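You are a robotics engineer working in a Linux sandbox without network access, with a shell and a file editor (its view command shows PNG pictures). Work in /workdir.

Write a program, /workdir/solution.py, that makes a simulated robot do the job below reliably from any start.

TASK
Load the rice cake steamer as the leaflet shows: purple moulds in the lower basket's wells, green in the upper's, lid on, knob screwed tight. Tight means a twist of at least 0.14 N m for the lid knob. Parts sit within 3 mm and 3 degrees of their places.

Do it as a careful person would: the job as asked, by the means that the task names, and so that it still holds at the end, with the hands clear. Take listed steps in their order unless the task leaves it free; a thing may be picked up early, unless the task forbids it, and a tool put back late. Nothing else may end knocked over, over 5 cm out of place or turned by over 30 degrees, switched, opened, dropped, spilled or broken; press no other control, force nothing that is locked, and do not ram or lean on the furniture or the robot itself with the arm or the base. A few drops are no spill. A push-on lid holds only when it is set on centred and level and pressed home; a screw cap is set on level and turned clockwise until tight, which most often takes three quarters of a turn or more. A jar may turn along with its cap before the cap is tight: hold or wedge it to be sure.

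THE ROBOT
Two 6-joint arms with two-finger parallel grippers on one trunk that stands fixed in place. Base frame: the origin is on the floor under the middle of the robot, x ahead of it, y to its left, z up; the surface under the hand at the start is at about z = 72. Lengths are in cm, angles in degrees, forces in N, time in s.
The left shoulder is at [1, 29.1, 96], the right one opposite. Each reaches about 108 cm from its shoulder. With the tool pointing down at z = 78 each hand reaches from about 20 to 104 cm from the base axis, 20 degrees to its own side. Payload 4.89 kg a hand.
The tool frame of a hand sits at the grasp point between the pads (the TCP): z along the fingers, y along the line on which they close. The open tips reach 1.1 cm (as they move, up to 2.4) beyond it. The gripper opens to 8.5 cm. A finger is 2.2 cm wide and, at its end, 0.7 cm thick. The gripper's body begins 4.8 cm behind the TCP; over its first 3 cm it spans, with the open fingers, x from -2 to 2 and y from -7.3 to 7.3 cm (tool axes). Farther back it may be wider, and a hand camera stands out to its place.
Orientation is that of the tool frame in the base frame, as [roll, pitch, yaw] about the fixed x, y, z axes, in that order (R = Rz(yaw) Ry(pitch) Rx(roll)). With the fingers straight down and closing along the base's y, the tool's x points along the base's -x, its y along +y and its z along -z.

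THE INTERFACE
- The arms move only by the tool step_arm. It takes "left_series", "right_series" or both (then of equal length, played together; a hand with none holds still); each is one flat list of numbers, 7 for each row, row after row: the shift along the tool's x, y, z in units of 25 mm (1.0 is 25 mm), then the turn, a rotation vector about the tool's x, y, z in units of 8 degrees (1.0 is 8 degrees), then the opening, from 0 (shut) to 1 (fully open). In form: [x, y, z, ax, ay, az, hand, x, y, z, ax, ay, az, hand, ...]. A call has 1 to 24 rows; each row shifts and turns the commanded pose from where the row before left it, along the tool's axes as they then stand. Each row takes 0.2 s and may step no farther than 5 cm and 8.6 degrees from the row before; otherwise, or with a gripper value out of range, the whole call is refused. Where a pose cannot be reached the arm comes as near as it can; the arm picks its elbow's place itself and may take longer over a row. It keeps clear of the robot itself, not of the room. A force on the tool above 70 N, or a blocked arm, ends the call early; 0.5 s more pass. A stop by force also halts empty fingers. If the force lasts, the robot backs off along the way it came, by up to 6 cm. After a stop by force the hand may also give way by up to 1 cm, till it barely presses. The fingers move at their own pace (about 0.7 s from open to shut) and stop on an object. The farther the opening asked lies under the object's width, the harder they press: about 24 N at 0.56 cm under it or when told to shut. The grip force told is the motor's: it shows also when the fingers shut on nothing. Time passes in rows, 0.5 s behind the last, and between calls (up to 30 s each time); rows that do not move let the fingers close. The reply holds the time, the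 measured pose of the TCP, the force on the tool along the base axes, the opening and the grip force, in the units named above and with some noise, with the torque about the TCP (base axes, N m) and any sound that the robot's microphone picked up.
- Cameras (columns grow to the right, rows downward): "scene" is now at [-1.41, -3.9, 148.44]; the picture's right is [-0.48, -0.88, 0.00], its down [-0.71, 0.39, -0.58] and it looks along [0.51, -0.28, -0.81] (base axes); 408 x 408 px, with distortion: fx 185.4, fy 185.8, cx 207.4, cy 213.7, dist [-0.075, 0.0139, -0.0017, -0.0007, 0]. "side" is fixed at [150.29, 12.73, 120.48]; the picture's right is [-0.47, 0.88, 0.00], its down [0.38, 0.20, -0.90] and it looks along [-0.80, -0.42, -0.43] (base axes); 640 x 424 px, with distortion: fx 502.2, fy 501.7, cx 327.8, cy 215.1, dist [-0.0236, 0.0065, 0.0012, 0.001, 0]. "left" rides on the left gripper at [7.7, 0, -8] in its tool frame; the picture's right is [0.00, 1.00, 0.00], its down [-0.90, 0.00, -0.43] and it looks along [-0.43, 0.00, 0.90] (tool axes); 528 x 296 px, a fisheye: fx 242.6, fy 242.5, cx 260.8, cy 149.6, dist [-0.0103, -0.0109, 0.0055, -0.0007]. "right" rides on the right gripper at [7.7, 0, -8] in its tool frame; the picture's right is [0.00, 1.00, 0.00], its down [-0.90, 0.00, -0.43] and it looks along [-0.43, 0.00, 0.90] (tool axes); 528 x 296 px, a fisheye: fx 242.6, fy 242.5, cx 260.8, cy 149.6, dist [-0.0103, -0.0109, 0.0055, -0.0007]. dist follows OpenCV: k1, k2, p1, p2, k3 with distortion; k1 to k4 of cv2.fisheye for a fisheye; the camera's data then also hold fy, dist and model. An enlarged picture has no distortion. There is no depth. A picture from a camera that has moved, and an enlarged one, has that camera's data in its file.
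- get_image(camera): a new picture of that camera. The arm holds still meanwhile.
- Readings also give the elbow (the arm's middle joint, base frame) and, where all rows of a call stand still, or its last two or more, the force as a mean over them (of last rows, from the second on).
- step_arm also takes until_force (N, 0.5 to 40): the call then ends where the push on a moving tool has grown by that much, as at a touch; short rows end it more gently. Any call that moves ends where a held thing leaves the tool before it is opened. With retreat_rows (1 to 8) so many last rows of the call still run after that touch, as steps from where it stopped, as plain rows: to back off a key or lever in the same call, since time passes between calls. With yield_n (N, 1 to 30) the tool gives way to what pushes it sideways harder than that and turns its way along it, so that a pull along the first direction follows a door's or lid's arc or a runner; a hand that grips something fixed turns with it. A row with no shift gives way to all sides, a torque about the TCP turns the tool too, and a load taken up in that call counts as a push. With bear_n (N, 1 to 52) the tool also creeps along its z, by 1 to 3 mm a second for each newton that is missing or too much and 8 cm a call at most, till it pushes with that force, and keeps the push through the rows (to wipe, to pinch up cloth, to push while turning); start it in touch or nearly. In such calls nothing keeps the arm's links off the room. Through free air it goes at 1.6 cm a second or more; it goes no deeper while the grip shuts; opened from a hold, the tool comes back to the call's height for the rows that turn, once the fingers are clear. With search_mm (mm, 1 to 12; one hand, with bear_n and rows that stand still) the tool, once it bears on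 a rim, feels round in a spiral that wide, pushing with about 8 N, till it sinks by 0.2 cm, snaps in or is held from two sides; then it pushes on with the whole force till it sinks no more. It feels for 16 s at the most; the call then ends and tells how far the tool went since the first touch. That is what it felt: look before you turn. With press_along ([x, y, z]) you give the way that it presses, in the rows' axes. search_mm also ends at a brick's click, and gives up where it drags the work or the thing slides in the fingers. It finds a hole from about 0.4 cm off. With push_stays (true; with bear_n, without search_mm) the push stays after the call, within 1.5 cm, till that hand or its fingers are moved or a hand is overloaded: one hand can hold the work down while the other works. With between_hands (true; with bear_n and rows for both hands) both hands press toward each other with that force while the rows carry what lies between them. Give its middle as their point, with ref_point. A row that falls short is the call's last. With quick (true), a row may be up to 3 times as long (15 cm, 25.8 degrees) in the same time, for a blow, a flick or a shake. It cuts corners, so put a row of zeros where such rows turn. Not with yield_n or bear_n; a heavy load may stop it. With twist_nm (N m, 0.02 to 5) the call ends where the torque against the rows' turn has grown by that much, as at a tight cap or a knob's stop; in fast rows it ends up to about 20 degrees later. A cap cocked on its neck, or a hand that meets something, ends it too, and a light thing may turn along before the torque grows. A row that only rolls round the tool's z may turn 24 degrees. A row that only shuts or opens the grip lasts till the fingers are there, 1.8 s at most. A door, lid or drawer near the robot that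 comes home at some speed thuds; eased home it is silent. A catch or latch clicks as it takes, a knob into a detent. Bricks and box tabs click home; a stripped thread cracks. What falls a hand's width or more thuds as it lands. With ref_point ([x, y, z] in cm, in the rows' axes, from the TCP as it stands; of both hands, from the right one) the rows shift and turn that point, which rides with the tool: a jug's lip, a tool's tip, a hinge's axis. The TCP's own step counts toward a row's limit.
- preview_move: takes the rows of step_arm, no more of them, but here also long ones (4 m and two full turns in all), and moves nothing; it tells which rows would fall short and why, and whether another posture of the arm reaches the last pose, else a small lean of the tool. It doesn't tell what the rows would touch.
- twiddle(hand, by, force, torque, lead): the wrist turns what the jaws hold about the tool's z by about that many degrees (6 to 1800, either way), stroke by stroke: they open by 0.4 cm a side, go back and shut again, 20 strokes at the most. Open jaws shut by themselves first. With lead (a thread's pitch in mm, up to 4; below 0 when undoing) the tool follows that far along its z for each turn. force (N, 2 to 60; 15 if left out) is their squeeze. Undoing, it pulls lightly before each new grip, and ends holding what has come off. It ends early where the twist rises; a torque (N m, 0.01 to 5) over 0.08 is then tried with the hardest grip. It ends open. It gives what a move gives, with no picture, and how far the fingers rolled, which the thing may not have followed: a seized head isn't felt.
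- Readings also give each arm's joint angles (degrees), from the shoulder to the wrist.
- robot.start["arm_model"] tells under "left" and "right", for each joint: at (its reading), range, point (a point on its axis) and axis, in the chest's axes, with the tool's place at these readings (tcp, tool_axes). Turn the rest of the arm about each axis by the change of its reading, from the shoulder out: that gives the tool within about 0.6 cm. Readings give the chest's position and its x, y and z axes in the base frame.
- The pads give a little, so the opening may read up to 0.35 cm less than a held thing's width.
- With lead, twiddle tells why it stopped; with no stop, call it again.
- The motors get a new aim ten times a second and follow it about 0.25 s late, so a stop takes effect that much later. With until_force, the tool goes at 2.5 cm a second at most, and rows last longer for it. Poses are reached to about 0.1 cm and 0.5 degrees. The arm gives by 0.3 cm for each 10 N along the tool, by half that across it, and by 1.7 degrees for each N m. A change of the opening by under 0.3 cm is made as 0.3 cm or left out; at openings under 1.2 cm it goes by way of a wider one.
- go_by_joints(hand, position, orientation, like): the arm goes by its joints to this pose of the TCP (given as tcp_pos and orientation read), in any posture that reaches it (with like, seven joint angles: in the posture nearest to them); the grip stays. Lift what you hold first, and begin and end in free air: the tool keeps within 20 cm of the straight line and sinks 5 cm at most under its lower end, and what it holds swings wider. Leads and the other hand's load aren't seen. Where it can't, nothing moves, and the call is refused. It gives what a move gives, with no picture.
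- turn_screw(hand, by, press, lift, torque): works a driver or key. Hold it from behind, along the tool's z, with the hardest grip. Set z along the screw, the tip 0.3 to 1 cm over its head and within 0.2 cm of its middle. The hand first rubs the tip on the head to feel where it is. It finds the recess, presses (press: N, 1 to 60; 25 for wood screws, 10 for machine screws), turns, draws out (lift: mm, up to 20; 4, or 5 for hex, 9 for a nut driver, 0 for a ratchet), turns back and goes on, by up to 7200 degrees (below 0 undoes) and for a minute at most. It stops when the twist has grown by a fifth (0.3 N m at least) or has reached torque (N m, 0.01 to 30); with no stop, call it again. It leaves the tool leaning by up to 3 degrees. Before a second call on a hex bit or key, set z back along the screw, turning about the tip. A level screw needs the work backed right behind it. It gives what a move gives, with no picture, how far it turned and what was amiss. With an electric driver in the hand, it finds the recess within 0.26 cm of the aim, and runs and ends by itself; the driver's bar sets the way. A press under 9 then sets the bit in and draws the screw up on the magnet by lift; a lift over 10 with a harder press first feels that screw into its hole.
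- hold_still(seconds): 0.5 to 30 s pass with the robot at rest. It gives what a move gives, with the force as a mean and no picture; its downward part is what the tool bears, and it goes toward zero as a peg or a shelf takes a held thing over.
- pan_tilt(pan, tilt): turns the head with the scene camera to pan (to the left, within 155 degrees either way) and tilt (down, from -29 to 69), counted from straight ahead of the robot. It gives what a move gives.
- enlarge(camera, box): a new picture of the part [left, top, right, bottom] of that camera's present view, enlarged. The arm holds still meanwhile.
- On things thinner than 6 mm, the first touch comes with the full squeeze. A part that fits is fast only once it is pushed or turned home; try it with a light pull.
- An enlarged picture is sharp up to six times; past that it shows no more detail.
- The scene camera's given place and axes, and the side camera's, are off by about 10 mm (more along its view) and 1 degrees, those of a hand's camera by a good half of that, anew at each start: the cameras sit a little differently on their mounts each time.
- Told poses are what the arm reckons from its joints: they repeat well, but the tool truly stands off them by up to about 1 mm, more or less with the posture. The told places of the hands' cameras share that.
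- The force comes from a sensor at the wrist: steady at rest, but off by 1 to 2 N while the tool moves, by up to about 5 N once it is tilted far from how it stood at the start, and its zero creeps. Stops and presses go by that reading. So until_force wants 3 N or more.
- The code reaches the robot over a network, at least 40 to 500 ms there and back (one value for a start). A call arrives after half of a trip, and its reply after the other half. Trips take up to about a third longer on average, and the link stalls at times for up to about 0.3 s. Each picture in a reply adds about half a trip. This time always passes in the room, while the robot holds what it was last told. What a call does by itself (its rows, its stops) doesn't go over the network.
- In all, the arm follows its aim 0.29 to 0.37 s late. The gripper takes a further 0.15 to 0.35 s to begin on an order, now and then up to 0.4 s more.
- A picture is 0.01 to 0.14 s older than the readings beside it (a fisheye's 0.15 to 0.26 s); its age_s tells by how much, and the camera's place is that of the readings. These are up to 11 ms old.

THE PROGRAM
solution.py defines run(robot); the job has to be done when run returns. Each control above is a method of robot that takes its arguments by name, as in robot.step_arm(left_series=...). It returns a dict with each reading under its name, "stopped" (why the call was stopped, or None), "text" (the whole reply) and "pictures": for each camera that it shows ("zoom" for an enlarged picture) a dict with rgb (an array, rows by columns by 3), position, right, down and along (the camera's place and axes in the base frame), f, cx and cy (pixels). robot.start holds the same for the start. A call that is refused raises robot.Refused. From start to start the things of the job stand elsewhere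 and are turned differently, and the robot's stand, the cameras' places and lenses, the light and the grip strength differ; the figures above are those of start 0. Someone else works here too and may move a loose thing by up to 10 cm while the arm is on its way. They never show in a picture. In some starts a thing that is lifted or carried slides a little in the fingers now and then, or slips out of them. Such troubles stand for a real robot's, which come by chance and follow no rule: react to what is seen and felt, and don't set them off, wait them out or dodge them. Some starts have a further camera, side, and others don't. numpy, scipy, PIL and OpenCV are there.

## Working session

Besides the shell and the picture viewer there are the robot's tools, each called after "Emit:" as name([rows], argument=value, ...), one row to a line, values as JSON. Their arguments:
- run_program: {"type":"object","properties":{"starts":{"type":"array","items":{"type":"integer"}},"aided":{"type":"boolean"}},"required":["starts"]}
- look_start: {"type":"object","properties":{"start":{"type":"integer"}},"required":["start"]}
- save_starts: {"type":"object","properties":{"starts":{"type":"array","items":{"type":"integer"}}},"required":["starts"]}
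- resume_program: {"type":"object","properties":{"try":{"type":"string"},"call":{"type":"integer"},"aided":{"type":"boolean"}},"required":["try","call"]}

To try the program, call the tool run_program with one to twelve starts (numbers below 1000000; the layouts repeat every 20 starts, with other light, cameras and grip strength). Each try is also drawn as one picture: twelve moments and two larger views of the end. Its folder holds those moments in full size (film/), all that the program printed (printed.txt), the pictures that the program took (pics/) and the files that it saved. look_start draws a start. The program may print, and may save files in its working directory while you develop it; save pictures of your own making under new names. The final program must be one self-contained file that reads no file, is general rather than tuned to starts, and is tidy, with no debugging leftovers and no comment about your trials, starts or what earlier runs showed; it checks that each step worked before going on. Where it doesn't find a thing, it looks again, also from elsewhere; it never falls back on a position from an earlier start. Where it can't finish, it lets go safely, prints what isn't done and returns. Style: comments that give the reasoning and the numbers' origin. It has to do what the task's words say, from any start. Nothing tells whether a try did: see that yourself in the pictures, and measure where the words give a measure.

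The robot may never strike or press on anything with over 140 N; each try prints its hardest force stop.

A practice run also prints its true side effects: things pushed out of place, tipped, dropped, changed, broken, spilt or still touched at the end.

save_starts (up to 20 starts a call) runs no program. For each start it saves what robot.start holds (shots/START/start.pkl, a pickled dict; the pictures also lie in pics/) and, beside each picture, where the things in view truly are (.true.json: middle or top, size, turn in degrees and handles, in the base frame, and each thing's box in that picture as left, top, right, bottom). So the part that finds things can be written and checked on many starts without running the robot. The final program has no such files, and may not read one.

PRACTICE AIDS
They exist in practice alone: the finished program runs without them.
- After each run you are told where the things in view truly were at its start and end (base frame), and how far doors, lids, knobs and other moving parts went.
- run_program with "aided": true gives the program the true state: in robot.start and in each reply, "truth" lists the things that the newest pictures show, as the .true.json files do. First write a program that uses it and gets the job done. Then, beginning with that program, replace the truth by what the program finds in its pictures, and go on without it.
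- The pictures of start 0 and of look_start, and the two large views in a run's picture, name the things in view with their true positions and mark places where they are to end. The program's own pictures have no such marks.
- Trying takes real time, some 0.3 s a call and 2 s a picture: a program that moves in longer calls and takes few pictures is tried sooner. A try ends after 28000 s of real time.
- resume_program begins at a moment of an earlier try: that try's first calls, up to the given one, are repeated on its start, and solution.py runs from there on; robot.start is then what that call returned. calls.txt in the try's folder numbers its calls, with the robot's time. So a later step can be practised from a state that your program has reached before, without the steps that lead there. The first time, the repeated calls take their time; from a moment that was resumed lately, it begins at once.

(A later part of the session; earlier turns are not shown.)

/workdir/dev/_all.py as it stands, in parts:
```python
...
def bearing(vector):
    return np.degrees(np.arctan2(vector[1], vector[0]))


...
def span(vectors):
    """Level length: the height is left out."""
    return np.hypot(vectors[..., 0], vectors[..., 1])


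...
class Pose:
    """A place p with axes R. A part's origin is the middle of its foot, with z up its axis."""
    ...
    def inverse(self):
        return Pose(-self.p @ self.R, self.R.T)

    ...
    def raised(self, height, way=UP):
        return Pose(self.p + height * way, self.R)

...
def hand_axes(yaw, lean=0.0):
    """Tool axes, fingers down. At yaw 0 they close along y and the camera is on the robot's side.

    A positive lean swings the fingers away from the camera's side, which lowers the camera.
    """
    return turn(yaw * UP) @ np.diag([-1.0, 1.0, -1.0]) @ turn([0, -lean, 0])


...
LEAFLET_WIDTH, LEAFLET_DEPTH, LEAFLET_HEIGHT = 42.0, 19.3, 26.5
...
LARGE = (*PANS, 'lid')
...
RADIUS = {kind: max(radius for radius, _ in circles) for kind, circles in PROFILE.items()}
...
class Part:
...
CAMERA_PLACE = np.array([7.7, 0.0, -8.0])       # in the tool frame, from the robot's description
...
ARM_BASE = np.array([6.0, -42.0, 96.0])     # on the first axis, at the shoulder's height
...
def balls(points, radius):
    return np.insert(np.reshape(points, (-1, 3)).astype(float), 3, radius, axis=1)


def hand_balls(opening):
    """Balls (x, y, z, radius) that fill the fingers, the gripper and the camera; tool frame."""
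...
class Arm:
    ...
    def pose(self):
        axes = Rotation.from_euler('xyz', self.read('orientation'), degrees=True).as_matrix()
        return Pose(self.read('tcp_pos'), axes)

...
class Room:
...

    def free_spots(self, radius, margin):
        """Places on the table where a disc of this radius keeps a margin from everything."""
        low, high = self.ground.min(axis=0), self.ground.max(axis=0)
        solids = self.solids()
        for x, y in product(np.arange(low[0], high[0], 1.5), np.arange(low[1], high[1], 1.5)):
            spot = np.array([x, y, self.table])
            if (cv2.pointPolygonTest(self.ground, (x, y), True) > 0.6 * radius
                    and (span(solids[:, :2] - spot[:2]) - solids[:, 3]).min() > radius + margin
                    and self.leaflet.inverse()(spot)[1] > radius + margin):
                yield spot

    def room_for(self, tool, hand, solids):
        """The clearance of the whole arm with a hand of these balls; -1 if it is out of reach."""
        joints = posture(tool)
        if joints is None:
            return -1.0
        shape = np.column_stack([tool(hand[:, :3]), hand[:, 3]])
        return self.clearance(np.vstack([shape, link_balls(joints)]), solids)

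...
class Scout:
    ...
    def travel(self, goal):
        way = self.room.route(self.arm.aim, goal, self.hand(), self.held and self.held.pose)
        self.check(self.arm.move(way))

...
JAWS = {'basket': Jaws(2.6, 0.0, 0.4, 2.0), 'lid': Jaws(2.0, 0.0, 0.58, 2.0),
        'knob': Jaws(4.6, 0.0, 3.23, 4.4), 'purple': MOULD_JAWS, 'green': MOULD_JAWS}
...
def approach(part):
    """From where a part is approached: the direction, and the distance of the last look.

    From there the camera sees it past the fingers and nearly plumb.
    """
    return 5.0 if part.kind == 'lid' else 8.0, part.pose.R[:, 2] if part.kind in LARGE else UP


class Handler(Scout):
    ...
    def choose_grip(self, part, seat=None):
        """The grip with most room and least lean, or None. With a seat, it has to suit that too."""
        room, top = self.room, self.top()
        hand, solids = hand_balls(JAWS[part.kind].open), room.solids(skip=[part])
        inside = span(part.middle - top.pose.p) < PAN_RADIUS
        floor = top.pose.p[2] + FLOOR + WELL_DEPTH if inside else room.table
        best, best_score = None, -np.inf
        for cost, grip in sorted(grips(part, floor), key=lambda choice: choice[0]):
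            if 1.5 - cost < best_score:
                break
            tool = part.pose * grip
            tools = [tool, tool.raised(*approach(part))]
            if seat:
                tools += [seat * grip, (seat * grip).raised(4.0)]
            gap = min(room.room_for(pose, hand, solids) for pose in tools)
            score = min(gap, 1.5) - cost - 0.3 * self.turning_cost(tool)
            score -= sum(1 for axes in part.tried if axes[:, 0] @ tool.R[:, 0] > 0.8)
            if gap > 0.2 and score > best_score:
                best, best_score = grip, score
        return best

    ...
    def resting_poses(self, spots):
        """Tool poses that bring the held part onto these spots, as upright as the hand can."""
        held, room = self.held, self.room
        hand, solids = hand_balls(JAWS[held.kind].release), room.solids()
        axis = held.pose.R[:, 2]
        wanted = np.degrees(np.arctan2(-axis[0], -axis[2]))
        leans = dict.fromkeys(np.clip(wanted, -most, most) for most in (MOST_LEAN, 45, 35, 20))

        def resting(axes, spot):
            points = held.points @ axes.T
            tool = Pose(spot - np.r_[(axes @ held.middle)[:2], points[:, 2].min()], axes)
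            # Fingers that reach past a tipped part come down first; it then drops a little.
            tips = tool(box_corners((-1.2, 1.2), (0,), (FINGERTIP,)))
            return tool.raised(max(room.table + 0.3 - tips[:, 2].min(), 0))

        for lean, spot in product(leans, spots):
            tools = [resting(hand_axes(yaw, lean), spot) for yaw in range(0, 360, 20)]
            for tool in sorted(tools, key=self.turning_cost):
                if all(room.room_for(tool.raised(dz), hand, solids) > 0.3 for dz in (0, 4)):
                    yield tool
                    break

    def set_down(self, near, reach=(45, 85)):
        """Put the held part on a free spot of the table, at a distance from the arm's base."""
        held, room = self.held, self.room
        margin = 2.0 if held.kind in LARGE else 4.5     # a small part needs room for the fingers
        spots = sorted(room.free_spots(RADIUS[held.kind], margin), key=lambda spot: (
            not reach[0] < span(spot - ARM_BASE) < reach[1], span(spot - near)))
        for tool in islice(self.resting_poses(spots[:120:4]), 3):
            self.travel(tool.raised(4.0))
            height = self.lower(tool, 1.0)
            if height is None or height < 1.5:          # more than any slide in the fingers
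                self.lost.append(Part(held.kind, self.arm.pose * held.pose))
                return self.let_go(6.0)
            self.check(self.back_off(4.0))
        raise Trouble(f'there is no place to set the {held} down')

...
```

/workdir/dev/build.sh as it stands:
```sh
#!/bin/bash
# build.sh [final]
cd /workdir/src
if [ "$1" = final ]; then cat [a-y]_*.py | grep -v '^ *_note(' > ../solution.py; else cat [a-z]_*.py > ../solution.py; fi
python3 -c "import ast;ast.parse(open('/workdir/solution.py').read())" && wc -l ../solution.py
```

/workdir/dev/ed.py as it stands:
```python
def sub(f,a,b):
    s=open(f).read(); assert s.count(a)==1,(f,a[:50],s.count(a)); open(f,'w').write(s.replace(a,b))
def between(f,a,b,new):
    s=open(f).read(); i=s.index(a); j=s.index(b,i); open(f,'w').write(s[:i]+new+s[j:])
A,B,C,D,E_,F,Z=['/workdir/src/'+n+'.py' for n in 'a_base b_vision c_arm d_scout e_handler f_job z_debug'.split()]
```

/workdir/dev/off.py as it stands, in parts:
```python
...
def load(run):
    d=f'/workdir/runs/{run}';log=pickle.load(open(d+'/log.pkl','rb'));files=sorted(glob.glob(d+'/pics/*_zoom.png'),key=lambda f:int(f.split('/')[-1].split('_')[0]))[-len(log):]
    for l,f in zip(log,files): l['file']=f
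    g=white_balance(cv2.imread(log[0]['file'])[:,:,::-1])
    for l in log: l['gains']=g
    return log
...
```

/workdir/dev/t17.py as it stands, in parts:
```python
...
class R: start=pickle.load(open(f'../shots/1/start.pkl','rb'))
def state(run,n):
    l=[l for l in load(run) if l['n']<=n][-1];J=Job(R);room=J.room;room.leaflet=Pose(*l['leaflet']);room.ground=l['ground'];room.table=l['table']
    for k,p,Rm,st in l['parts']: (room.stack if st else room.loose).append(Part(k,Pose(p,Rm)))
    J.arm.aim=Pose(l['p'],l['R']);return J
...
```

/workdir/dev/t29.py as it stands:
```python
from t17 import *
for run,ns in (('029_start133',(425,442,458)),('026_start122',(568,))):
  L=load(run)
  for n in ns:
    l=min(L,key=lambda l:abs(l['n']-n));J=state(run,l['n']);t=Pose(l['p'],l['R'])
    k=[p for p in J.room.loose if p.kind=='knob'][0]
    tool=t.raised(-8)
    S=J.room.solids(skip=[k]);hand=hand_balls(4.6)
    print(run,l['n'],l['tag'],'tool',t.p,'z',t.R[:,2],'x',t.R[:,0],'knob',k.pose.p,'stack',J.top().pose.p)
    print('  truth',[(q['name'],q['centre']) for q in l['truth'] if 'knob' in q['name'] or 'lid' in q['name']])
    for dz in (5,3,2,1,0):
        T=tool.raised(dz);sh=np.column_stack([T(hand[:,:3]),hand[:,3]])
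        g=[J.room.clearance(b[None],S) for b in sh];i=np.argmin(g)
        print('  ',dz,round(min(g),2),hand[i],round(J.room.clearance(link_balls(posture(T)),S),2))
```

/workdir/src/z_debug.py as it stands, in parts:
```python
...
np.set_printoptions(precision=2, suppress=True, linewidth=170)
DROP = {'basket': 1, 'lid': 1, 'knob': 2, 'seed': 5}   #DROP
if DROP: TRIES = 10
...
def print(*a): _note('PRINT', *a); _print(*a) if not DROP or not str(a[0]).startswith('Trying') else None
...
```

```bash
cd /workdir; grep -h "survey" runs/02[0-9]_start*/notes.txt | awk '{print}' | sed 's/  */ /g' | cut -c1-100 | awk -F'] ' '{split($4,a," "); print a[1]}' | sort | uniq -c | tr '\n' ' '; echo; grep "survey" runs/*_start{14,114,134}/notes.txt | cut -c1-140; cd dev; python3 - <<'EOF'
from off import *
L=load('029_start134')
for l in L[:16]:
    print(l['n'],l['tag'],l['p'],l['R'][:,2],[t['centre'] for t in l['truth'] if 'basket' in t['name']])
EOF
```

```text
      1 71.94       2 71.98       1 71.99       5 72.0       3 72.01       5 72.02       4 72.03       8 72.04       5 72.05       4 72.06       4 72.07       3 72.08       2 72.09       1 72.1       1 72.12       1 72.22 
runs/022_start14/notes.txt:[18 t40] survey [0.28 0.2  0.48] [-0.43  0.02 -0.16] 72.06 bbgggggklppppp [ 72.86 -44.42  72.06]
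runs/029_start134/notes.txt:[31 t70] survey [ 0.33 -0.77  0.28] [-0.08  0.29  0.22] 72.22 bbgggggklppppp [ 72.75 -44.32  72.22]
3 survey/sweep [ 37.98 -28.01 107.99] [ 0. -0. -1.] [[95.2, -35.9, 74.4], [33.3, -40.7, 74.4]]
5 survey/sweep [ 53.99 -28.03 107.99] [ 0. -0. -1.] [[95.2, -35.9, 74.4], [33.3, -40.7, 74.4]]
7 survey/sweep [ 70.   -28.03 107.97] [-0.  0. -1.] [[95.2, -35.9, 74.4], [33.3, -40.7, 74.4]]
9 survey/sweep [ 83.99 -28.06 107.92] [-0.  0. -1.] [[95.2, -35.9, 74.4], [33.3, -40.7, 74.4]]
11 survey/calibrate [ 34.85 -40.04  86.03] [-0. -0. -1.] [[95.2, -35.9, 74.4], [33.3, -40.7, 74.4]]
13 survey/calibrate [ 33.94 -38.79  86.05] [ 0. -0. -1.] [[95.2, -35.9, 74.4], [33.3, -40.7, 74.4]]
16 survey/calibrate [ 32.74 -40.2   86.  ] [ 0.  0. -1.] [[95.2, -35.9, 74.4], [33.3, -40.7, 74.4]]
18 survey/calibrate [ 34.18 -41.24  86.02] [-0. -0. -1.] [[95.2, -35.9, 74.4], [33.3, -40.7, 74.4]]
20 survey/calibrate [ 33.19 -38.82  86.  ] [-0.   -0.01 -1.  ] [[95.2, -35.9, 74.4], [33.3, -40.7, 74.4]]
23 survey/calibrate [ 31.68 -41.25  85.99] [ 0.  0. -1.] [[95.2, -35.9, 74.4], [33.3, -40.7, 74.4]]
25 survey/calibrate [ 33.37 -39.86  85.99] [-0. -0. -1.] [[95.2, -35.9, 74.4], [33.3, -40.7, 74.4]]
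27 survey/calibrate [ 31.78 -39.66  85.99] [ 0. -0. -1.] [[95.2, -35.9, 74.4], [33.3, -40.7, 74.4]]
29 survey/calibrate [ 31.55 -43.27  85.75] [ 0.09  0.24 -0.97] [[95.2, -35.9, 74.4], [33.3, -40.7, 74.4]]
31 survey/calibrate [ 32.02 -41.97  86.03] [-0. -0. -1.] [[95.2, -35.9, 74.4], [33.3, -40.7, 74.4]]
33 place_cover/locate_stack [ 69.81 -35.44  91.55] [ 0.  0. -1.] [[95.2, -35.9, 74.4], [33.3, -40.7, 74.4]]
35 place_cover/locate_stack [ 71.29 -32.97  91.54] [ 0. -0. -1.] [[95.2, -35.9, 74.4], [33.3, -40.7, 74.4]]grep: runs/*_start114/notes.txt: No such file or directory
```

```bash
cd /workdir/dev; python3 - <<'EOF'
from ed import *
between(D,"                axes = hand_axes(toward + yaw, lean)\n","                tool = next((t for t in tools",'''                hand, solids = self.hand(), self.room.solids()
                # The arm or the leaflet may call for another side or a longer distance.
                turned = (hand_axes(toward + yaw + more, lean) for more in (0, 25, -25, 50, -50))
                tools = (Pose(basket.pose.p - axes @ (CAMERA_PLACE + (-0.3 * d, 0, d)), axes)
                         for axes in turned for d in (22, 27, 33))
''')
between(C,"    body = [(0, 0, -9.0, 4.2)","    camera = [(4.5",'''    # The link on a finger's outside swings out to 7.3 cm, and is still at 6.3 with the hand shut.
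    link = np.linspace((y + 2.6, -2.6 - 0.3 * y), (5.6 + 0.17 * y, -6.3 - 0.56 * y), 5)
    finger = np.vstack([finger, balls([(x, *place) for x in (-0.7, 0.7) for place in link], 0.75)])
    body = [(0, 0, -9.0, 4.2), (0, 0, -11.5, 4.5), (0, 0, -14.0, 4.8), (0, 0, -19.0, 4.8)]
''')
EOF
cat > t30.py <<'EOF'
from t17 import *
for run in ('029_start134','029_start133','029_start136','029_start135'):
  J=state(run,33)
  for basket in [p for p in J.room.loose if p.kind=='basket']:
    toward = bearing(basket.pose.p - ARM_BASE) - 15;out=[]
    for yaw, lean in ((0, 0), (90, 0), (150, -25), (30, 15), (-70, -25), (-150, 0)):
        hand, solids = hand_balls(8.5), J.room.solids()
        c=[(yaw+more,lean,d) for more in (0,25,-25,50,-50) for d in (22,27,33) if J.room.room_for(Pose(basket.pose.p - hand_axes(toward+yaw+more,lean) @ (CAMERA_PLACE + (-0.3 * d, 0, d)), hand_axes(toward+yaw+more,lean)),hand,solids)>2]
        out.append(c[0] if c else None)
    print(basket.pose.p,out)
EOF
python3 t30.py; python3 t29.py | grep -v truth
```

```text
[ 33.19 -40.53  72.22] [(0, 0, 22), (90, 0, 22), (125, -25, 27), (80, 15, 22), (-95, -25, 22), (-150, 0, 22)]
[ 95.12 -35.78  72.22] [(0, 0, 22), (90, 0, 22), (150, -25, 22), (30, 15, 22), None, (-150, 0, 22)]
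[ 48.7  -35.84  72.08] [(0, 0, 22), (90, 0, 22), (150, -25, 22), (30, 15, 22), (-20, -25, 22), (-150, 0, 22)]
[ 95.21 -35.76  72.08] [(0, 0, 22), (90, 0, 22), (150, -25, 22), (30, 15, 22), None, (-150, 0, 22)]
[ 47.27 -32.86  72.04] [(0, 0, 22), (90, 0, 22), (150, -25, 22), (30, 15, 22), (-45, -25, 22), (-150, 0, 22)]
[ 97.08 -35.46  72.04] [None, (140, 0, 22), (150, -25, 22), (30, 15, 22), None, (-150, 0, 22)]
[ 48.53 -30.87  72.08] [(0, 0, 22), (90, 0, 22), (150, -25, 22), (30, 15, 22), (-20, -25, 22), (-150, 0, 22)]
[ 95.15 -30.87  72.08] [(0, 0, 22), (90, 0, 22), (150, -25, 22), (30, 15, 22), None, (-150, 0, 22)]
029_start133 425 pick/close_in tool [ 59.62 -25.71  83.72] z [-0.02 -0.1  -0.99] x [-0.17 -0.98  0.1 ] knob [ 59.53 -25.86  72.08] stack [ 71.92 -32.94  84.98]
   5 -0.01 [ 0.7  -5.45 -5.44  0.75] 13.04
   3 -0.35 [ 0.7  -5.99 -7.59  0.75] 11.28
   2 -0.35 [ 0.7  -5.99 -7.59  0.75] 10.43
   1 -0.26 [ 0.7  -5.99 -7.59  0.75] 9.59
   0 -0.26 [ 0.7  -5.99 -7.59  0.75] 8.72
029_start133 442 pick/close_in tool [ 59.59 -25.88  83.8 ] z [ 0. -0. -1.] x [ 0.17  0.99 -0.  ] knob [ 59.56 -25.88  72.08] stack [ 72.34 -33.15  84.98]
   5 0.12 [-0.7   5.45 -5.44  0.75] 11.94
   3 -0.35 [-0.7   5.99 -7.59  0.75] 11.03
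   2 -0.35 [-0.7   5.99 -7.59  0.75] 10.34
   1 -0.27 [-0.7   5.99 -7.59  0.75] 9.49
   0 -0.27 [-0.7   5.99 -7.59  0.75] 8.65
029_start133 458 pick/close_in tool [ 59.39 -25.82  83.73] z [ 0.09 -0.05 -0.99] x [-0.86  0.5  -0.1 ] knob [ 59.56 -25.9   72.08] stack [ 72.48 -33.19  84.98]
   5 3.23 [-4.5  1.2 -9.7  2.1] 12.35
   3 1.77 [-4.5  1.2 -9.7  2.1] 11.44
   2 1.25 [-4.5  1.2 -9.7  2.1] 10.99
   1 0.98 [-4.5  1.2 -9.7  2.1] 10.53
   0 0.91 [-4.5 -1.2 -9.7  2.1] 9.87
026_start122 568 pick/close_in tool [ 59.37 -24.71  83.69] z [ 0.  0. -1.] x [-0.18 -0.98 -0.  ] knob [ 59.35 -24.75  72.05] stack [ 72.01 -32.63  84.95]
   5 0.39 [ 0.7  -5.45 -5.44  0.75] 12.7
   3 -0.08 [ 0.7  -5.99 -7.59  0.75] 11.2
   2 -0.08 [ 0.7  -5.99 -7.59  0.75] 10.33
   1 0.09 [ 0.7  -5.99 -7.59  0.75] 9.48
   0 0.09 [ 0.7  -5.99 -7.59  0.75] 8.64
```

```bash
cd /workdir/dev; python3 - <<'EOF'
from ed import *
between(C,"    def free_spots(","    def room_for(",'''    def free_spots(self, radius):
        """Places on the table for a disc of this radius, each with the margin left round it."""
        low, high = self.ground.min(axis=0), self.ground.max(axis=0)
        solids, to_leaflet = self.solids(), self.leaflet.inverse()
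        for x, y in product(np.arange(low[0], high[0], 1.0), np.arange(low[1], high[1], 1.0)):
            spot = np.array([x, y, self.table])
            aside, before, _ = to_leaflet(spot)
            free = min((span(solids[:, :2] - spot[:2]) - solids[:, 3]).min(),
                       np.hypot(max(abs(aside) - LEAFLET_WIDTH / 2, 0), max(before, 0)))
            if free > radius + 0.5 and cv2.pointPolygonTest(self.ground, (x, y), True) > 0.6 * radius:
                yield spot, free - radius

''')
sub(E_,'''                if all(room.room_for(tool.raised(dz), hand, solids) > 0.3 for dz in (0, 4)):
''','''                if all(room.room_for(tool.raised(dz), shape, solids) > 0.3
                       for dz, shape in ((0, hand), (4, hand), (0.6, loaded))):
''')
sub(E_,'''        hand, solids = hand_balls(JAWS[held.kind].release), room.solids()
        axis = held.pose.R[:, 2]
''','''        hand, loaded, solids = hand_balls(JAWS[held.kind].release), self.hand(), room.solids()
        axis = held.pose.R[:, 2]
''')
between(E_,"        margin = 2.0 if held.kind in LARGE else 4.5","            self.travel(tool.raised(4.0))",'''        wanted = 2.0 if held.kind in LARGE else 4.5     # a small part needs room for the fingers

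        def cost(spot, margin):
            beyond = not reach[0] < span(spot - ARM_BASE) < reach[1]
            return span(spot - near) + 100 * (beyond + max(wanted - margin, 0))

        places = sorted(room.free_spots(RADIUS[held.kind]), key=lambda place: cost(*place))
        for tool in islice(self.resting_poses([spot for spot, _ in places[:240:8]]), 3):
''')
sub(E_,'''            tools = [tool, tool.raised(*approach(part))]
''','''            height, way = approach(part)
            tools = [tool.raised(share * height, way) for share in (0, 0.4, 1)]
''')
EOF
cat > t31.py <<'EOF'
from t17 import *
import time
for run in ('029_start130','029_start131','029_start132','029_start135'):
  J=state(run,45 if run!='029_start130' else 53);room=J.room
  b=[p for p in room.loose if p.kind=='basket']
  far=max(b,key=lambda p:p.pose.p[0]) if len(b)>1 else None
  if far: room.loose.remove(far)
  J.held=Part('basket',Pose((0,8.3,4.3),np.diag([1,-1,-1.])));J.held_width=.4
  t=time.time();P=list(room.free_spots(8.5));print(run,len(P),max(P,key=lambda p:p[1]),round(time.time()-t,2))
  P.sort(key=lambda p:-min(p[1],2));T=list(islice(J.resting_poses([s for s,_ in P[:240:8]]),3));print([( (t*J.held.pose).p,round((t*J.held.pose).yaw)) for t in T],round(time.time()-t,2))
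EOF
python3 t31.py
```

```text
029_start130 30 (array([ 93.55, -33.55,  72.04]), np.float64(2.1056093397408553)) 0.03
[(array([ 93.55, -33.55,  72.04]), 80), (array([ 94.55, -34.55,  72.04]), 80), (array([ 98.55, -35.55,  72.04]), 80)] 0.04
029_start131 23 (array([ 92.88, -34.14,  72.06]), np.float64(1.8266481208685317)) 0.02
[(array([ 92.88, -34.14,  72.06]), 120), (array([ 93.88, -35.14,  72.06]), 60), (array([ 91.88, -34.14,  72.06]), 120)] 0.05
029_start132 30 (array([ 99.73, -38.32,  72.03]), np.float64(1.878410682075554)) 0.02
[(array([ 99.73, -38.32,  72.03]), 40), (array([ 97.73, -36.32,  72.03]), 40), (array([ 93.73, -33.32,  72.03]), 40)] 0.04
029_start135 26 (array([ 93.28, -29.31,  72.08]), np.float64(2.0419092053883077)) 0.02
[(array([ 93.28, -29.31,  72.08]), 40), (array([ 92.28, -28.31,  72.08]), 40), (array([ 92.28, -25.31,  72.08]), 40)] 0.04
```

```bash
cd /workdir/dev; python3 - <<'EOF'
from ed import *
sub(Z,"DROP = {'basket': 1, 'lid': 1, 'knob': 2, 'seed': 5}   #DROP","DROP = {'basket': 2, 'lid': 1, 'knob': 1, 'seed': 5}   #DROP")
EOF
./build.sh
```

```text
2047 ../solution.py
```

Emit:
run_program(starts=[130,131,132,134,135,138,139,125], aided=true)

```text
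start 130: the program ran to its end; ended at 189 s after 107 calls; force stops 0; side effects: none; picture: runs/030_start130/film.png
truly, at the start (base frame, cm): steamer pot middle [72.0, -32.7, 74.7], turned -180.0 degrees; steamer basket middle [99.5, -35.1, 74.4], turned 154.0 degrees; purple cake mould middle [86.6, -19.2, 73.4], turned 89.0 degrees; purple cake mould middle [93.1, -12.6, 73.4], turned 155.0 degrees; purple cake mould middle [80.9, -13.0, 73.4], turned 165.0 degrees; purple cake mould middle [50.5, -15.4, 73.4], turned 40.0 degrees; purple cake mould middle [67.7, -17.4, 73.4], turned 165.0 degrees; steamer basket middle [48.3, -33.4, 74.4], turned -147.0 degrees; green cake mould middle [29.5, -24.9, 73.4], turned 88.0 degrees; green cake mould middle [42.0, -13.0, 73.4], turned 107.0 degrees; green cake mould middle [61.2, -15.6, 73.4], turned -155.0 degrees; green cake mould middle [32.4, -13.1, 73.4], turned 147.0 degrees; green cake mould middle [63.8, -9.4, 73.4], turned -3.0 degrees; steamer lid middle [107.2, -19.7, 73.9], turned -180.0 degrees; lid knob middle [30.8, -45.2, 73.4], turned -169.0 degrees; steamer leaflet middle [72.0, -53.8, 85.3], turned -180.0 degrees
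truly, at the end (base frame, cm): steamer pot middle [79.5, -30.0, 74.7], turned 175.0 degrees; steamer basket middle [93.2, -34.5, 77.4], turned 146.0 degrees; purple cake mould middle [86.6, -19.2, 73.4], turned 89.0 degrees; purple cake mould middle [93.1, -12.6, 73.4], turned 155.0 degrees; purple cake mould middle [80.9, -13.0, 73.4], turned 165.0 degrees; purple cake mould middle [50.5, -15.4, 73.4], turned 40.0 degrees; purple cake mould middle [67.7, -17.4, 73.4], turned 165.0 degrees; steamer basket middle [48.3, -33.4, 74.4], turned -147.0 degrees; green cake mould middle [29.5, -24.9, 73.4], turned 88.0 degrees; green cake mould middle [42.0, -13.0, 73.4], turned 107.0 degrees; green cake mould middle [61.2, -15.6, 73.4], turned -155.0 degrees; green cake mould middle [32.4, -13.1, 73.4], turned 147.0 degrees; green cake mould middle [63.8, -9.4, 73.4], turned -3.0 degrees; steamer lid middle [107.2, -19.7, 73.9], turned -180.0 degrees; lid knob middle [30.8, -45.2, 73.4], turned -169.0 degrees; steamer leaflet middle [72.0, -53.8, 85.3], turned -180.0 degrees
Stopped: the arm stopped (it fell short of its aim). Not done: the lower basket, the purple moulds, the upper basket, the green moulds, the lid, the knob.

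start 131: the program ran to its end; ended at 986 s after 460 calls; force stops 0; side effects: none; picture: runs/030_start131/film.png
truly, at the start (base frame, cm): steamer pot middle [72.0, -32.7, 74.7], turned -180.0 degrees; steamer basket middle [95.9, -35.7, 74.4], turned 140.0 degrees; purple cake mould middle [66.2, -16.4, 73.4], turned 175.0 degrees; purple cake mould middle [72.2, -19.4, 73.4], turned -166.0 degrees; purple cake mould middle [72.1, -13.4, 73.4], turned 180.0 degrees; purple cake mould middle [79.0, -11.0, 73.4], turned 7.0 degrees; purple cake mould middle [85.5, -16.9, 73.4], turned -163.0 degrees; steamer basket middle [46.7, -35.4, 74.4], turned -151.0 degrees; green cake mould middle [56.5, -8.7, 73.4], turned 129.0 degrees; green cake mould middle [50.4, -18.7, 73.4], turned -94.0 degrees; green cake mould middle [28.8, -26.6, 73.4], turned -82.0 degrees; green cake mould middle [30.0, -15.3, 73.4], turned 127.0 degrees; green cake mould middle [43.9, -15.9, 73.4], turned -180.0 degrees; steamer lid middle [105.7, -19.2, 73.9], turned 170.0 degrees; lid knob middle [36.9, -12.4, 73.4], turned -153.0 degrees; steamer leaflet middle [72.0, -53.8, 85.3], turned -180.0 degrees
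truly, at the end (base frame, cm): steamer pot middle [72.0, -32.7, 74.7], turned -180.0 degrees; steamer basket middle [72.0, -32.7, 79.1], turned -180.0 degrees; purple cake mould middle [67.7, -34.1, 78.5], turned 45.0 degrees; purple cake mould middle [69.3, -28.9, 78.5], turned -116.0 degrees; purple cake mould middle [74.8, -28.9, 78.5], turned -170.0 degrees; purple cake mould middle [76.5, -34.1, 78.5], turned 68.0 degrees; purple cake mould middle [72.1, -37.4, 78.5], turned 136.0 degrees; steamer basket middle [72.2, -32.8, 83.2], turned 180.0 degrees; green cake mould middle [72.2, -37.5, 82.6], turned 169.0 degrees; green cake mould middle [76.7, -34.2, 82.6], turned -14.0 degrees; green cake mould middle [67.8, -34.2, 82.6], turned -61.0 degrees; green cake mould middle [69.5, -29.0, 82.6], turned 17.0 degrees; green cake mould middle [75.0, -29.0, 82.6], turned -120.0 degrees; steamer lid middle [92.4, -21.8, 73.9], turned 47.0 degrees; lid knob middle [36.9, -12.4, 73.4], turned -153.0 degrees
Stopped: the lid was not felt where it was seen. Not done: the lid, the knob.

start 132: the program ran to its end; ended at 883 s after 473 calls; force stops 0; side effects: none; picture: runs/030_start132/film.png
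truly, at the start (base frame, cm): steamer pot middle [72.0, -32.7, 74.7], turned -180.0 degrees; steamer basket middle [95.2, -35.9, 74.4], turned 142.0 degrees; purple cake mould middle [84.5, -19.1, 73.4], turned 6.0 degrees; purple cake mould middle [91.9, -19.0, 73.4], turned -82.0 degrees; purple cake mould middle [64.8, -12.3, 73.4], turned -39.0 degrees; purple cake mould middle [74.4, -17.5, 73.4], turned -39.0 degrees; purple cake mould middle [89.0, -12.3, 73.4], turned -54.0 degrees; steamer basket middle [48.5, -35.9, 74.4], turned -142.0 degrees; green cake mould middle [41.0, -11.8, 73.4], turned 66.0 degrees; green cake mould middle [30.7, -16.5, 73.4], turned -32.0 degrees; green cake mould middle [51.6, -16.8, 73.4], turned -75.0 degrees; green cake mould middle [37.9, -18.5, 73.4], turned 178.0 degrees; green cake mould middle [51.4, -10.7, 73.4], turned -79.0 degrees; steamer lid middle [105.8, -19.3, 73.9], turned 173.0 degrees; lid knob middle [29.4, -28.4, 73.4], turned 52.0 degrees; steamer leaflet middle [70.5, -54.3, 85.3], turned -180.0 degrees
truly, at the end (base frame, cm): steamer pot middle [72.0, -32.7, 74.7], turned 180.0 degrees; steamer basket middle [72.0, -32.7, 79.1], turned 180.0 degrees; purple cake mould middle [74.7, -28.9, 78.5], turned -11.0 degrees; purple cake mould middle [71.9, -37.4, 78.5], turned -72.0 degrees; purple cake mould middle [67.6, -34.2, 78.5], turned 11.0 degrees; purple cake mould middle [69.3, -29.0, 78.5], turned -109.0 degrees; purple cake mould middle [76.4, -34.2, 78.5], turned 26.0 degrees; steamer basket middle [72.0, -32.7, 83.2], turned 180.0 degrees; green cake mould middle [74.7, -28.9, 82.6], turned 136.0 degrees; green cake mould middle [67.7, -34.2, 82.6], turned 17.0 degrees; green cake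 mould middle [76.4, -34.2, 82.6], turned 5.0 degrees; green cake mould middle [69.3, -29.0, 82.6], turned 58.0 degrees; green cake mould middle [72.0, -37.4, 82.6], turned -49.0 degrees; steamer lid middle [72.0, -32.7, 86.8], turned 167.0 degrees; lid knob middle [72.0, -32.7, 89.1], turned -140.0 degrees; steamer leaflet middle [70.5, -54.3, 85.3], turned -180.0 degrees
The knob is tight at 0.24 N m.
The steamer is loaded and closed.

start 134: the program ran to its end; ended at 761 s after 433 calls; force stops 0; side effects: none; picture: runs/030_start134/film.png
truly, at the start (base frame, cm): steamer pot middle [69.8, -34.0, 74.7], turned 180.0 degrees; steamer basket middle [95.2, -35.9, 74.4], turned 142.0 degrees; purple cake mould middle [64.6, -19.4, 73.4], turned 34.0 degrees; purple cake mould middle [77.5, -18.3, 73.4], turned 75.0 degrees; purple cake mould middle [44.7, -20.0, 73.4], turned 69.0 degrees; purple cake mould middle [55.2, -35.3, 73.4], turned 133.0 degrees; purple cake mould middle [90.3, -18.0, 73.4], turned 173.0 degrees; steamer basket middle [33.3, -40.7, 74.4], turned -70.0 degrees; green cake mould middle [51.4, -20.6, 73.4], turned -34.0 degrees; green cake mould middle [63.0, -12.8, 73.4], turned 161.0 degrees; green cake mould middle [36.2, -22.5, 73.4], turned -75.0 degrees; green cake mould middle [29.4, -21.4, 73.4], turned 102.0 degrees; green cake mould middle [36.8, -13.9, 73.4], turned -119.0 degrees; steamer lid middle [107.0, -19.1, 73.9], turned -179.0 degrees; lid knob middle [29.1, -15.6, 73.4], turned -95.0 degrees; steamer leaflet middle [72.0, -53.8, 85.3], turned -180.0 degrees
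truly, at the end (base frame, cm): steamer pot middle [69.8, -34.0, 74.7], turned 180.0 degrees; steamer basket middle [69.9, -34.0, 79.1], turned 180.0 degrees; purple cake mould middle [72.8, -30.2, 78.5], turned 124.0 degrees; purple cake mould middle [74.4, -35.5, 78.5], turned -36.0 degrees; purple cake mould middle [65.6, -35.4, 78.5], turned 120.0 degrees; purple cake mould middle [67.3, -30.3, 78.5], turned 62.0 degrees; purple cake mould middle [70.0, -38.6, 78.5], turned -148.0 degrees; steamer basket middle [70.0, -34.0, 83.2], turned 180.0 degrees; green cake mould middle [74.4, -35.4, 82.6], turned 26.0 degrees; green cake mould middle [70.0, -38.6, 82.6], turned 101.0 degrees; green cake mould middle [67.2, -30.2, 82.6], turned 15.0 degrees; green cake mould middle [65.6, -35.4, 82.6], turned -9.0 degrees; green cake mould middle [72.8, -30.2, 82.6], turned -60.0 degrees; steamer lid middle [69.9, -34.0, 86.8], turned 169.0 degrees; lid knob middle [69.9, -34.0, 89.1], turned 14.0 degrees; steamer leaflet middle [72.0, -53.8, 85.3], turned -180.0 degrees
The knob is tight at 0.23 N m.
The steamer is loaded and closed.

start 135: the program ran to its end; ended at 1073 s after 518 calls; force stops 0; side effects: none; picture: runs/030_start135/film.png
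truly, at the start (base frame, cm): steamer pot middle [72.0, -27.7, 74.7], turned -180.0 degrees; steamer basket middle [95.2, -30.9, 74.4], turned 142.0 degrees; purple cake mould middle [81.9, -7.3, 73.4], turned -15.0 degrees; purple cake mould middle [91.8, -11.8, 73.4], turned -141.0 degrees; purple cake mould middle [77.6, -15.2, 73.4], turned 70.0 degrees; purple cake mould middle [51.7, -13.2, 73.4], turned -92.0 degrees; purple cake mould middle [66.8, -13.2, 73.4], turned 12.0 degrees; steamer basket middle [48.5, -30.9, 74.4], turned -142.0 degrees; green cake mould middle [58.6, -7.4, 73.4], turned -129.0 degrees; green cake mould middle [44.1, -6.7, 73.4], turned 174.0 degrees; green cake mould middle [34.9, -13.7, 73.4], turned -164.0 degrees; green cake mould middle [30.2, -24.7, 73.4], turned -70.0 degrees; green cake mould middle [74.1, -7.6, 73.4], turned 139.0 degrees; steamer lid middle [107.6, -15.2, 73.9], turned 176.0 degrees; lid knob middle [31.4, -36.5, 73.4], turned 157.0 degrees; steamer leaflet middle [72.8, -49.4, 85.3], turned -180.0 degrees
truly, at the end (base frame, cm): steamer pot middle [72.0, -27.7, 74.7], turned 180.0 degrees; steamer basket middle [72.0, -27.7, 79.1], turned 179.0 degrees; purple cake mould middle [76.5, -29.3, 78.5], turned 65.0 degrees; purple cake mould middle [71.9, -32.4, 78.5], turned -108.0 degrees; purple cake mould middle [74.8, -24.0, 78.5], turned 39.0 degrees; purple cake mould middle [67.6, -29.1, 78.5], turned -42.0 degrees; purple cake mould middle [69.3, -24.0, 78.5], turned 82.0 degrees; steamer basket middle [72.0, -27.7, 83.2], turned 179.0 degrees; green cake mould middle [76.5, -29.2, 82.6], turned -69.0 degrees; green cake mould middle [74.8, -23.9, 82.6], turned -127.0 degrees; green cake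 mould middle [69.3, -23.8, 82.6], turned -94.0 degrees; green cake mould middle [67.6, -29.0, 82.6], turned 170.0 degrees; green cake mould middle [72.0, -32.3, 82.6], turned 109.0 degrees; steamer lid middle [72.0, -27.7, 86.8], turned -179.0 degrees; lid knob middle [72.0, -27.7, 89.1], turned -75.0 degrees; steamer leaflet middle [72.8, -49.4, 85.3], turned -180.0 degrees
The knob is tight at 0.23 N m.
The steamer is loaded and closed.

start 138: the program ran to its end; ended at 1134 s after 532 calls; force stops 0; side effects: none; picture: runs/030_start138/film.png
truly, at the start (base frame, cm): steamer pot middle [72.0, -27.7, 74.7], turned -180.0 degrees; steamer basket middle [96.5, -30.4, 74.4], turned 140.0 degrees; purple cake mould middle [75.2, -6.5, 73.4], turned -46.0 degrees; purple cake mould middle [91.9, -8.5, 73.4], turned -148.0 degrees; purple cake mould middle [84.5, -9.1, 73.4], turned -28.0 degrees; purple cake mould middle [77.5, -13.2, 73.4], turned 167.0 degrees; purple cake mould middle [62.6, -11.3, 73.4], turned -132.0 degrees; steamer basket middle [48.5, -30.9, 74.4], turned -142.0 degrees; green cake mould middle [46.8, -8.1, 73.4], turned -170.0 degrees; green cake mould middle [28.6, -17.1, 73.4], turned -108.0 degrees; green cake mould middle [29.4, -7.9, 73.4], turned -112.0 degrees; green cake mould middle [39.5, -8.9, 73.4], turned 122.0 degrees; green cake mould middle [55.3, -8.7, 73.4], turned -145.0 degrees; steamer lid middle [106.5, -13.7, 73.9], turned -180.0 degrees; lid knob middle [30.9, -26.5, 73.4], turned -160.0 degrees; steamer leaflet middle [72.0, -48.9, 85.3], turned -180.0 degrees
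truly, at the end (base frame, cm): steamer pot middle [72.0, -27.7, 74.7], turned 180.0 degrees; steamer basket middle [72.1, -27.7, 79.1], turned -180.0 degrees; purple cake mould middle [74.8, -23.9, 78.5], turned 24.0 degrees; purple cake mould middle [72.2, -32.4, 78.5], turned -135.0 degrees; purple cake mould middle [76.6, -29.2, 78.5], turned 52.0 degrees; purple cake mould middle [69.3, -24.0, 78.5], turned -167.0 degrees; purple cake mould middle [67.6, -29.2, 78.5], turned 99.0 degrees; steamer basket middle [72.0, -27.8, 83.2], turned -180.0 degrees; green cake mould middle [76.5, -29.2, 82.6], turned -107.0 degrees; green cake mould middle [67.6, -29.2, 82.6], turned 121.0 degrees; green cake mould middle [69.3, -24.0, 82.6], turned -62.0 degrees; green cake mould middle [74.7, -23.9, 82.6], turned -168.0 degrees; green cake mould middle [72.0, -32.3, 82.6], turned 174.0 degrees; steamer lid middle [72.1, -27.8, 86.8], turned 176.0 degrees; lid knob middle [72.1, -27.8, 89.1], turned -146.0 degrees; steamer leaflet middle [72.0, -48.9, 85.3], turned -180.0 degrees
The knob is tight at 0.23 N m.
The steamer is loaded and closed.

start 139: the program ran to its end; ended at 284 s after 163 calls; force stops 0; side effects: none; picture: runs/030_start139/film.png
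truly, at the start (base frame, cm): steamer pot middle [72.0, -32.7, 74.7], turned -180.0 degrees; steamer basket middle [95.2, -35.9, 74.4], turned 142.0 degrees; purple cake mould middle [80.9, -19.1, 73.4], turned 168.0 degrees; purple cake mould middle [91.7, -17.9, 73.4], turned 160.0 degrees; purple cake mould middle [71.2, -20.2, 73.4], turned -80.0 degrees; purple cake mould middle [87.5, -10.0, 73.4], turned 122.0 degrees; purple cake mould middle [77.6, -12.4, 73.4], turned -56.0 degrees; steamer basket middle [48.5, -35.9, 74.4], turned -142.0 degrees; green cake mould middle [49.6, -15.7, 73.4], turned 135.0 degrees; green cake mould middle [37.0, -9.1, 73.4], turned 124.0 degrees; green cake mould middle [29.0, -23.4, 73.4], turned 16.0 degrees; green cake mould middle [64.0, -15.2, 73.4], turned -91.0 degrees; green cake mould middle [39.5, -18.6, 73.4], turned -123.0 degrees; steamer lid middle [108.5, -20.0, 73.9], turned 175.0 degrees; lid knob middle [27.6, -30.1, 73.4], turned 153.0 degrees; steamer leaflet middle [72.0, -53.9, 85.3], turned -180.0 degrees
truly, at the end (base frame, cm): steamer pot middle [72.0, -32.7, 74.7], turned 180.0 degrees; steamer basket middle [78.2, -33.0, 79.8], turned 171.0 degrees; purple cake mould middle [80.9, -19.1, 73.4], turned 168.0 degrees; purple cake mould middle [91.7, -17.9, 73.4], turned 160.0 degrees; purple cake mould middle [71.2, -20.2, 73.4], turned -80.0 degrees; purple cake mould middle [87.5, -10.0, 73.4], turned 122.0 degrees; purple cake mould middle [77.6, -12.4, 73.4], turned -56.0 degrees; steamer basket middle [48.5, -35.9, 74.4], turned -142.0 degrees; green cake mould middle [49.6, -15.7, 73.4], turned 135.0 degrees; green cake mould middle [37.0, -9.1, 73.4], turned 124.0 degrees; green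 cake mould middle [29.0, -23.4, 73.4], turned 16.0 degrees; green cake mould middle [64.0, -15.2, 73.4], turned -91.0 degrees; green cake mould middle [39.5, -18.6, 73.4], turned -123.0 degrees; steamer lid middle [108.5, -20.0, 73.9], turned 175.0 degrees; lid knob middle [27.6, -30.1, 73.4], turned 153.0 degrees; steamer leaflet middle [72.0, -53.9, 85.3], turned -180.0 degrees
Stopped: the fingers missed the basket. Not done: the lower basket, the purple moulds, the upper basket, the green moulds, the lid, the knob.

start 125: the program ran to its end; ended at 801 s after 436 calls; force stops 0; side effects: none; picture: runs/030_start125/film.png
truly, at the start (base frame, cm): steamer pot middle [72.0, -32.7, 74.7], turned -180.0 degrees; steamer basket middle [96.8, -35.6, 74.4], turned 142.0 degrees; purple cake mould middle [78.9, -18.3, 73.4], turned -84.0 degrees; purple cake mould middle [89.4, -13.6, 73.4], turned -162.0 degrees; purple cake mould middle [56.5, -12.5, 73.4], turned 155.0 degrees; purple cake mould middle [64.3, -17.8, 73.4], turned -121.0 degrees; purple cake mould middle [71.7, -12.0, 73.4], turned -63.0 degrees; steamer basket middle [48.5, -35.9, 74.4], turned -142.0 degrees; green cake mould middle [40.1, -17.2, 73.4], turned 98.0 degrees; green cake mould middle [40.1, -8.2, 73.4], turned -75.0 degrees; green cake mould middle [49.6, -11.3, 73.4], turned 1.0 degrees; green cake mould middle [31.1, -18.4, 73.4], turned -69.0 degrees; green cake mould middle [47.9, -17.3, 73.4], turned -160.0 degrees; steamer lid middle [107.3, -18.1, 73.9], turned 176.0 degrees; lid knob middle [31.3, -39.3, 73.4], turned -170.0 degrees; steamer leaflet middle [72.4, -54.4, 85.3], turned -180.0 degrees
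truly, at the end (base frame, cm): steamer pot middle [72.0, -32.7, 74.7], turned 180.0 degrees; steamer basket middle [72.1, -32.7, 79.1], turned -180.0 degrees; purple cake mould middle [76.6, -34.1, 78.5], turned -24.0 degrees; purple cake mould middle [72.1, -37.4, 78.5], turned 137.0 degrees; purple cake mould middle [67.7, -34.1, 78.5], turned -155.0 degrees; purple cake mould middle [69.4, -29.0, 78.5], turned -88.0 degrees; purple cake mould middle [74.8, -28.9, 78.5], turned -3.0 degrees; steamer basket middle [72.0, -32.7, 83.2], turned 180.0 degrees; green cake mould middle [69.3, -29.0, 82.6], turned 168.0 degrees; green cake mould middle [74.8, -28.9, 82.6], turned -25.0 degrees; green cake mould middle [72.0, -37.4, 82.6], turned 45.0 degrees; green cake mould middle [67.7, -34.1, 82.6], turned 162.0 degrees; green cake mould middle [76.5, -34.2, 82.6], turned -80.0 degrees; steamer lid middle [72.0, -32.7, 86.8], turned 161.0 degrees; lid knob middle [72.0, -32.7, 89.1], turned 100.0 degrees; steamer leaflet middle [72.4, -54.4, 85.3], turned -180.0 degrees
The knob is tight at 0.26 N m.
The steamer is loaded and closed.
```

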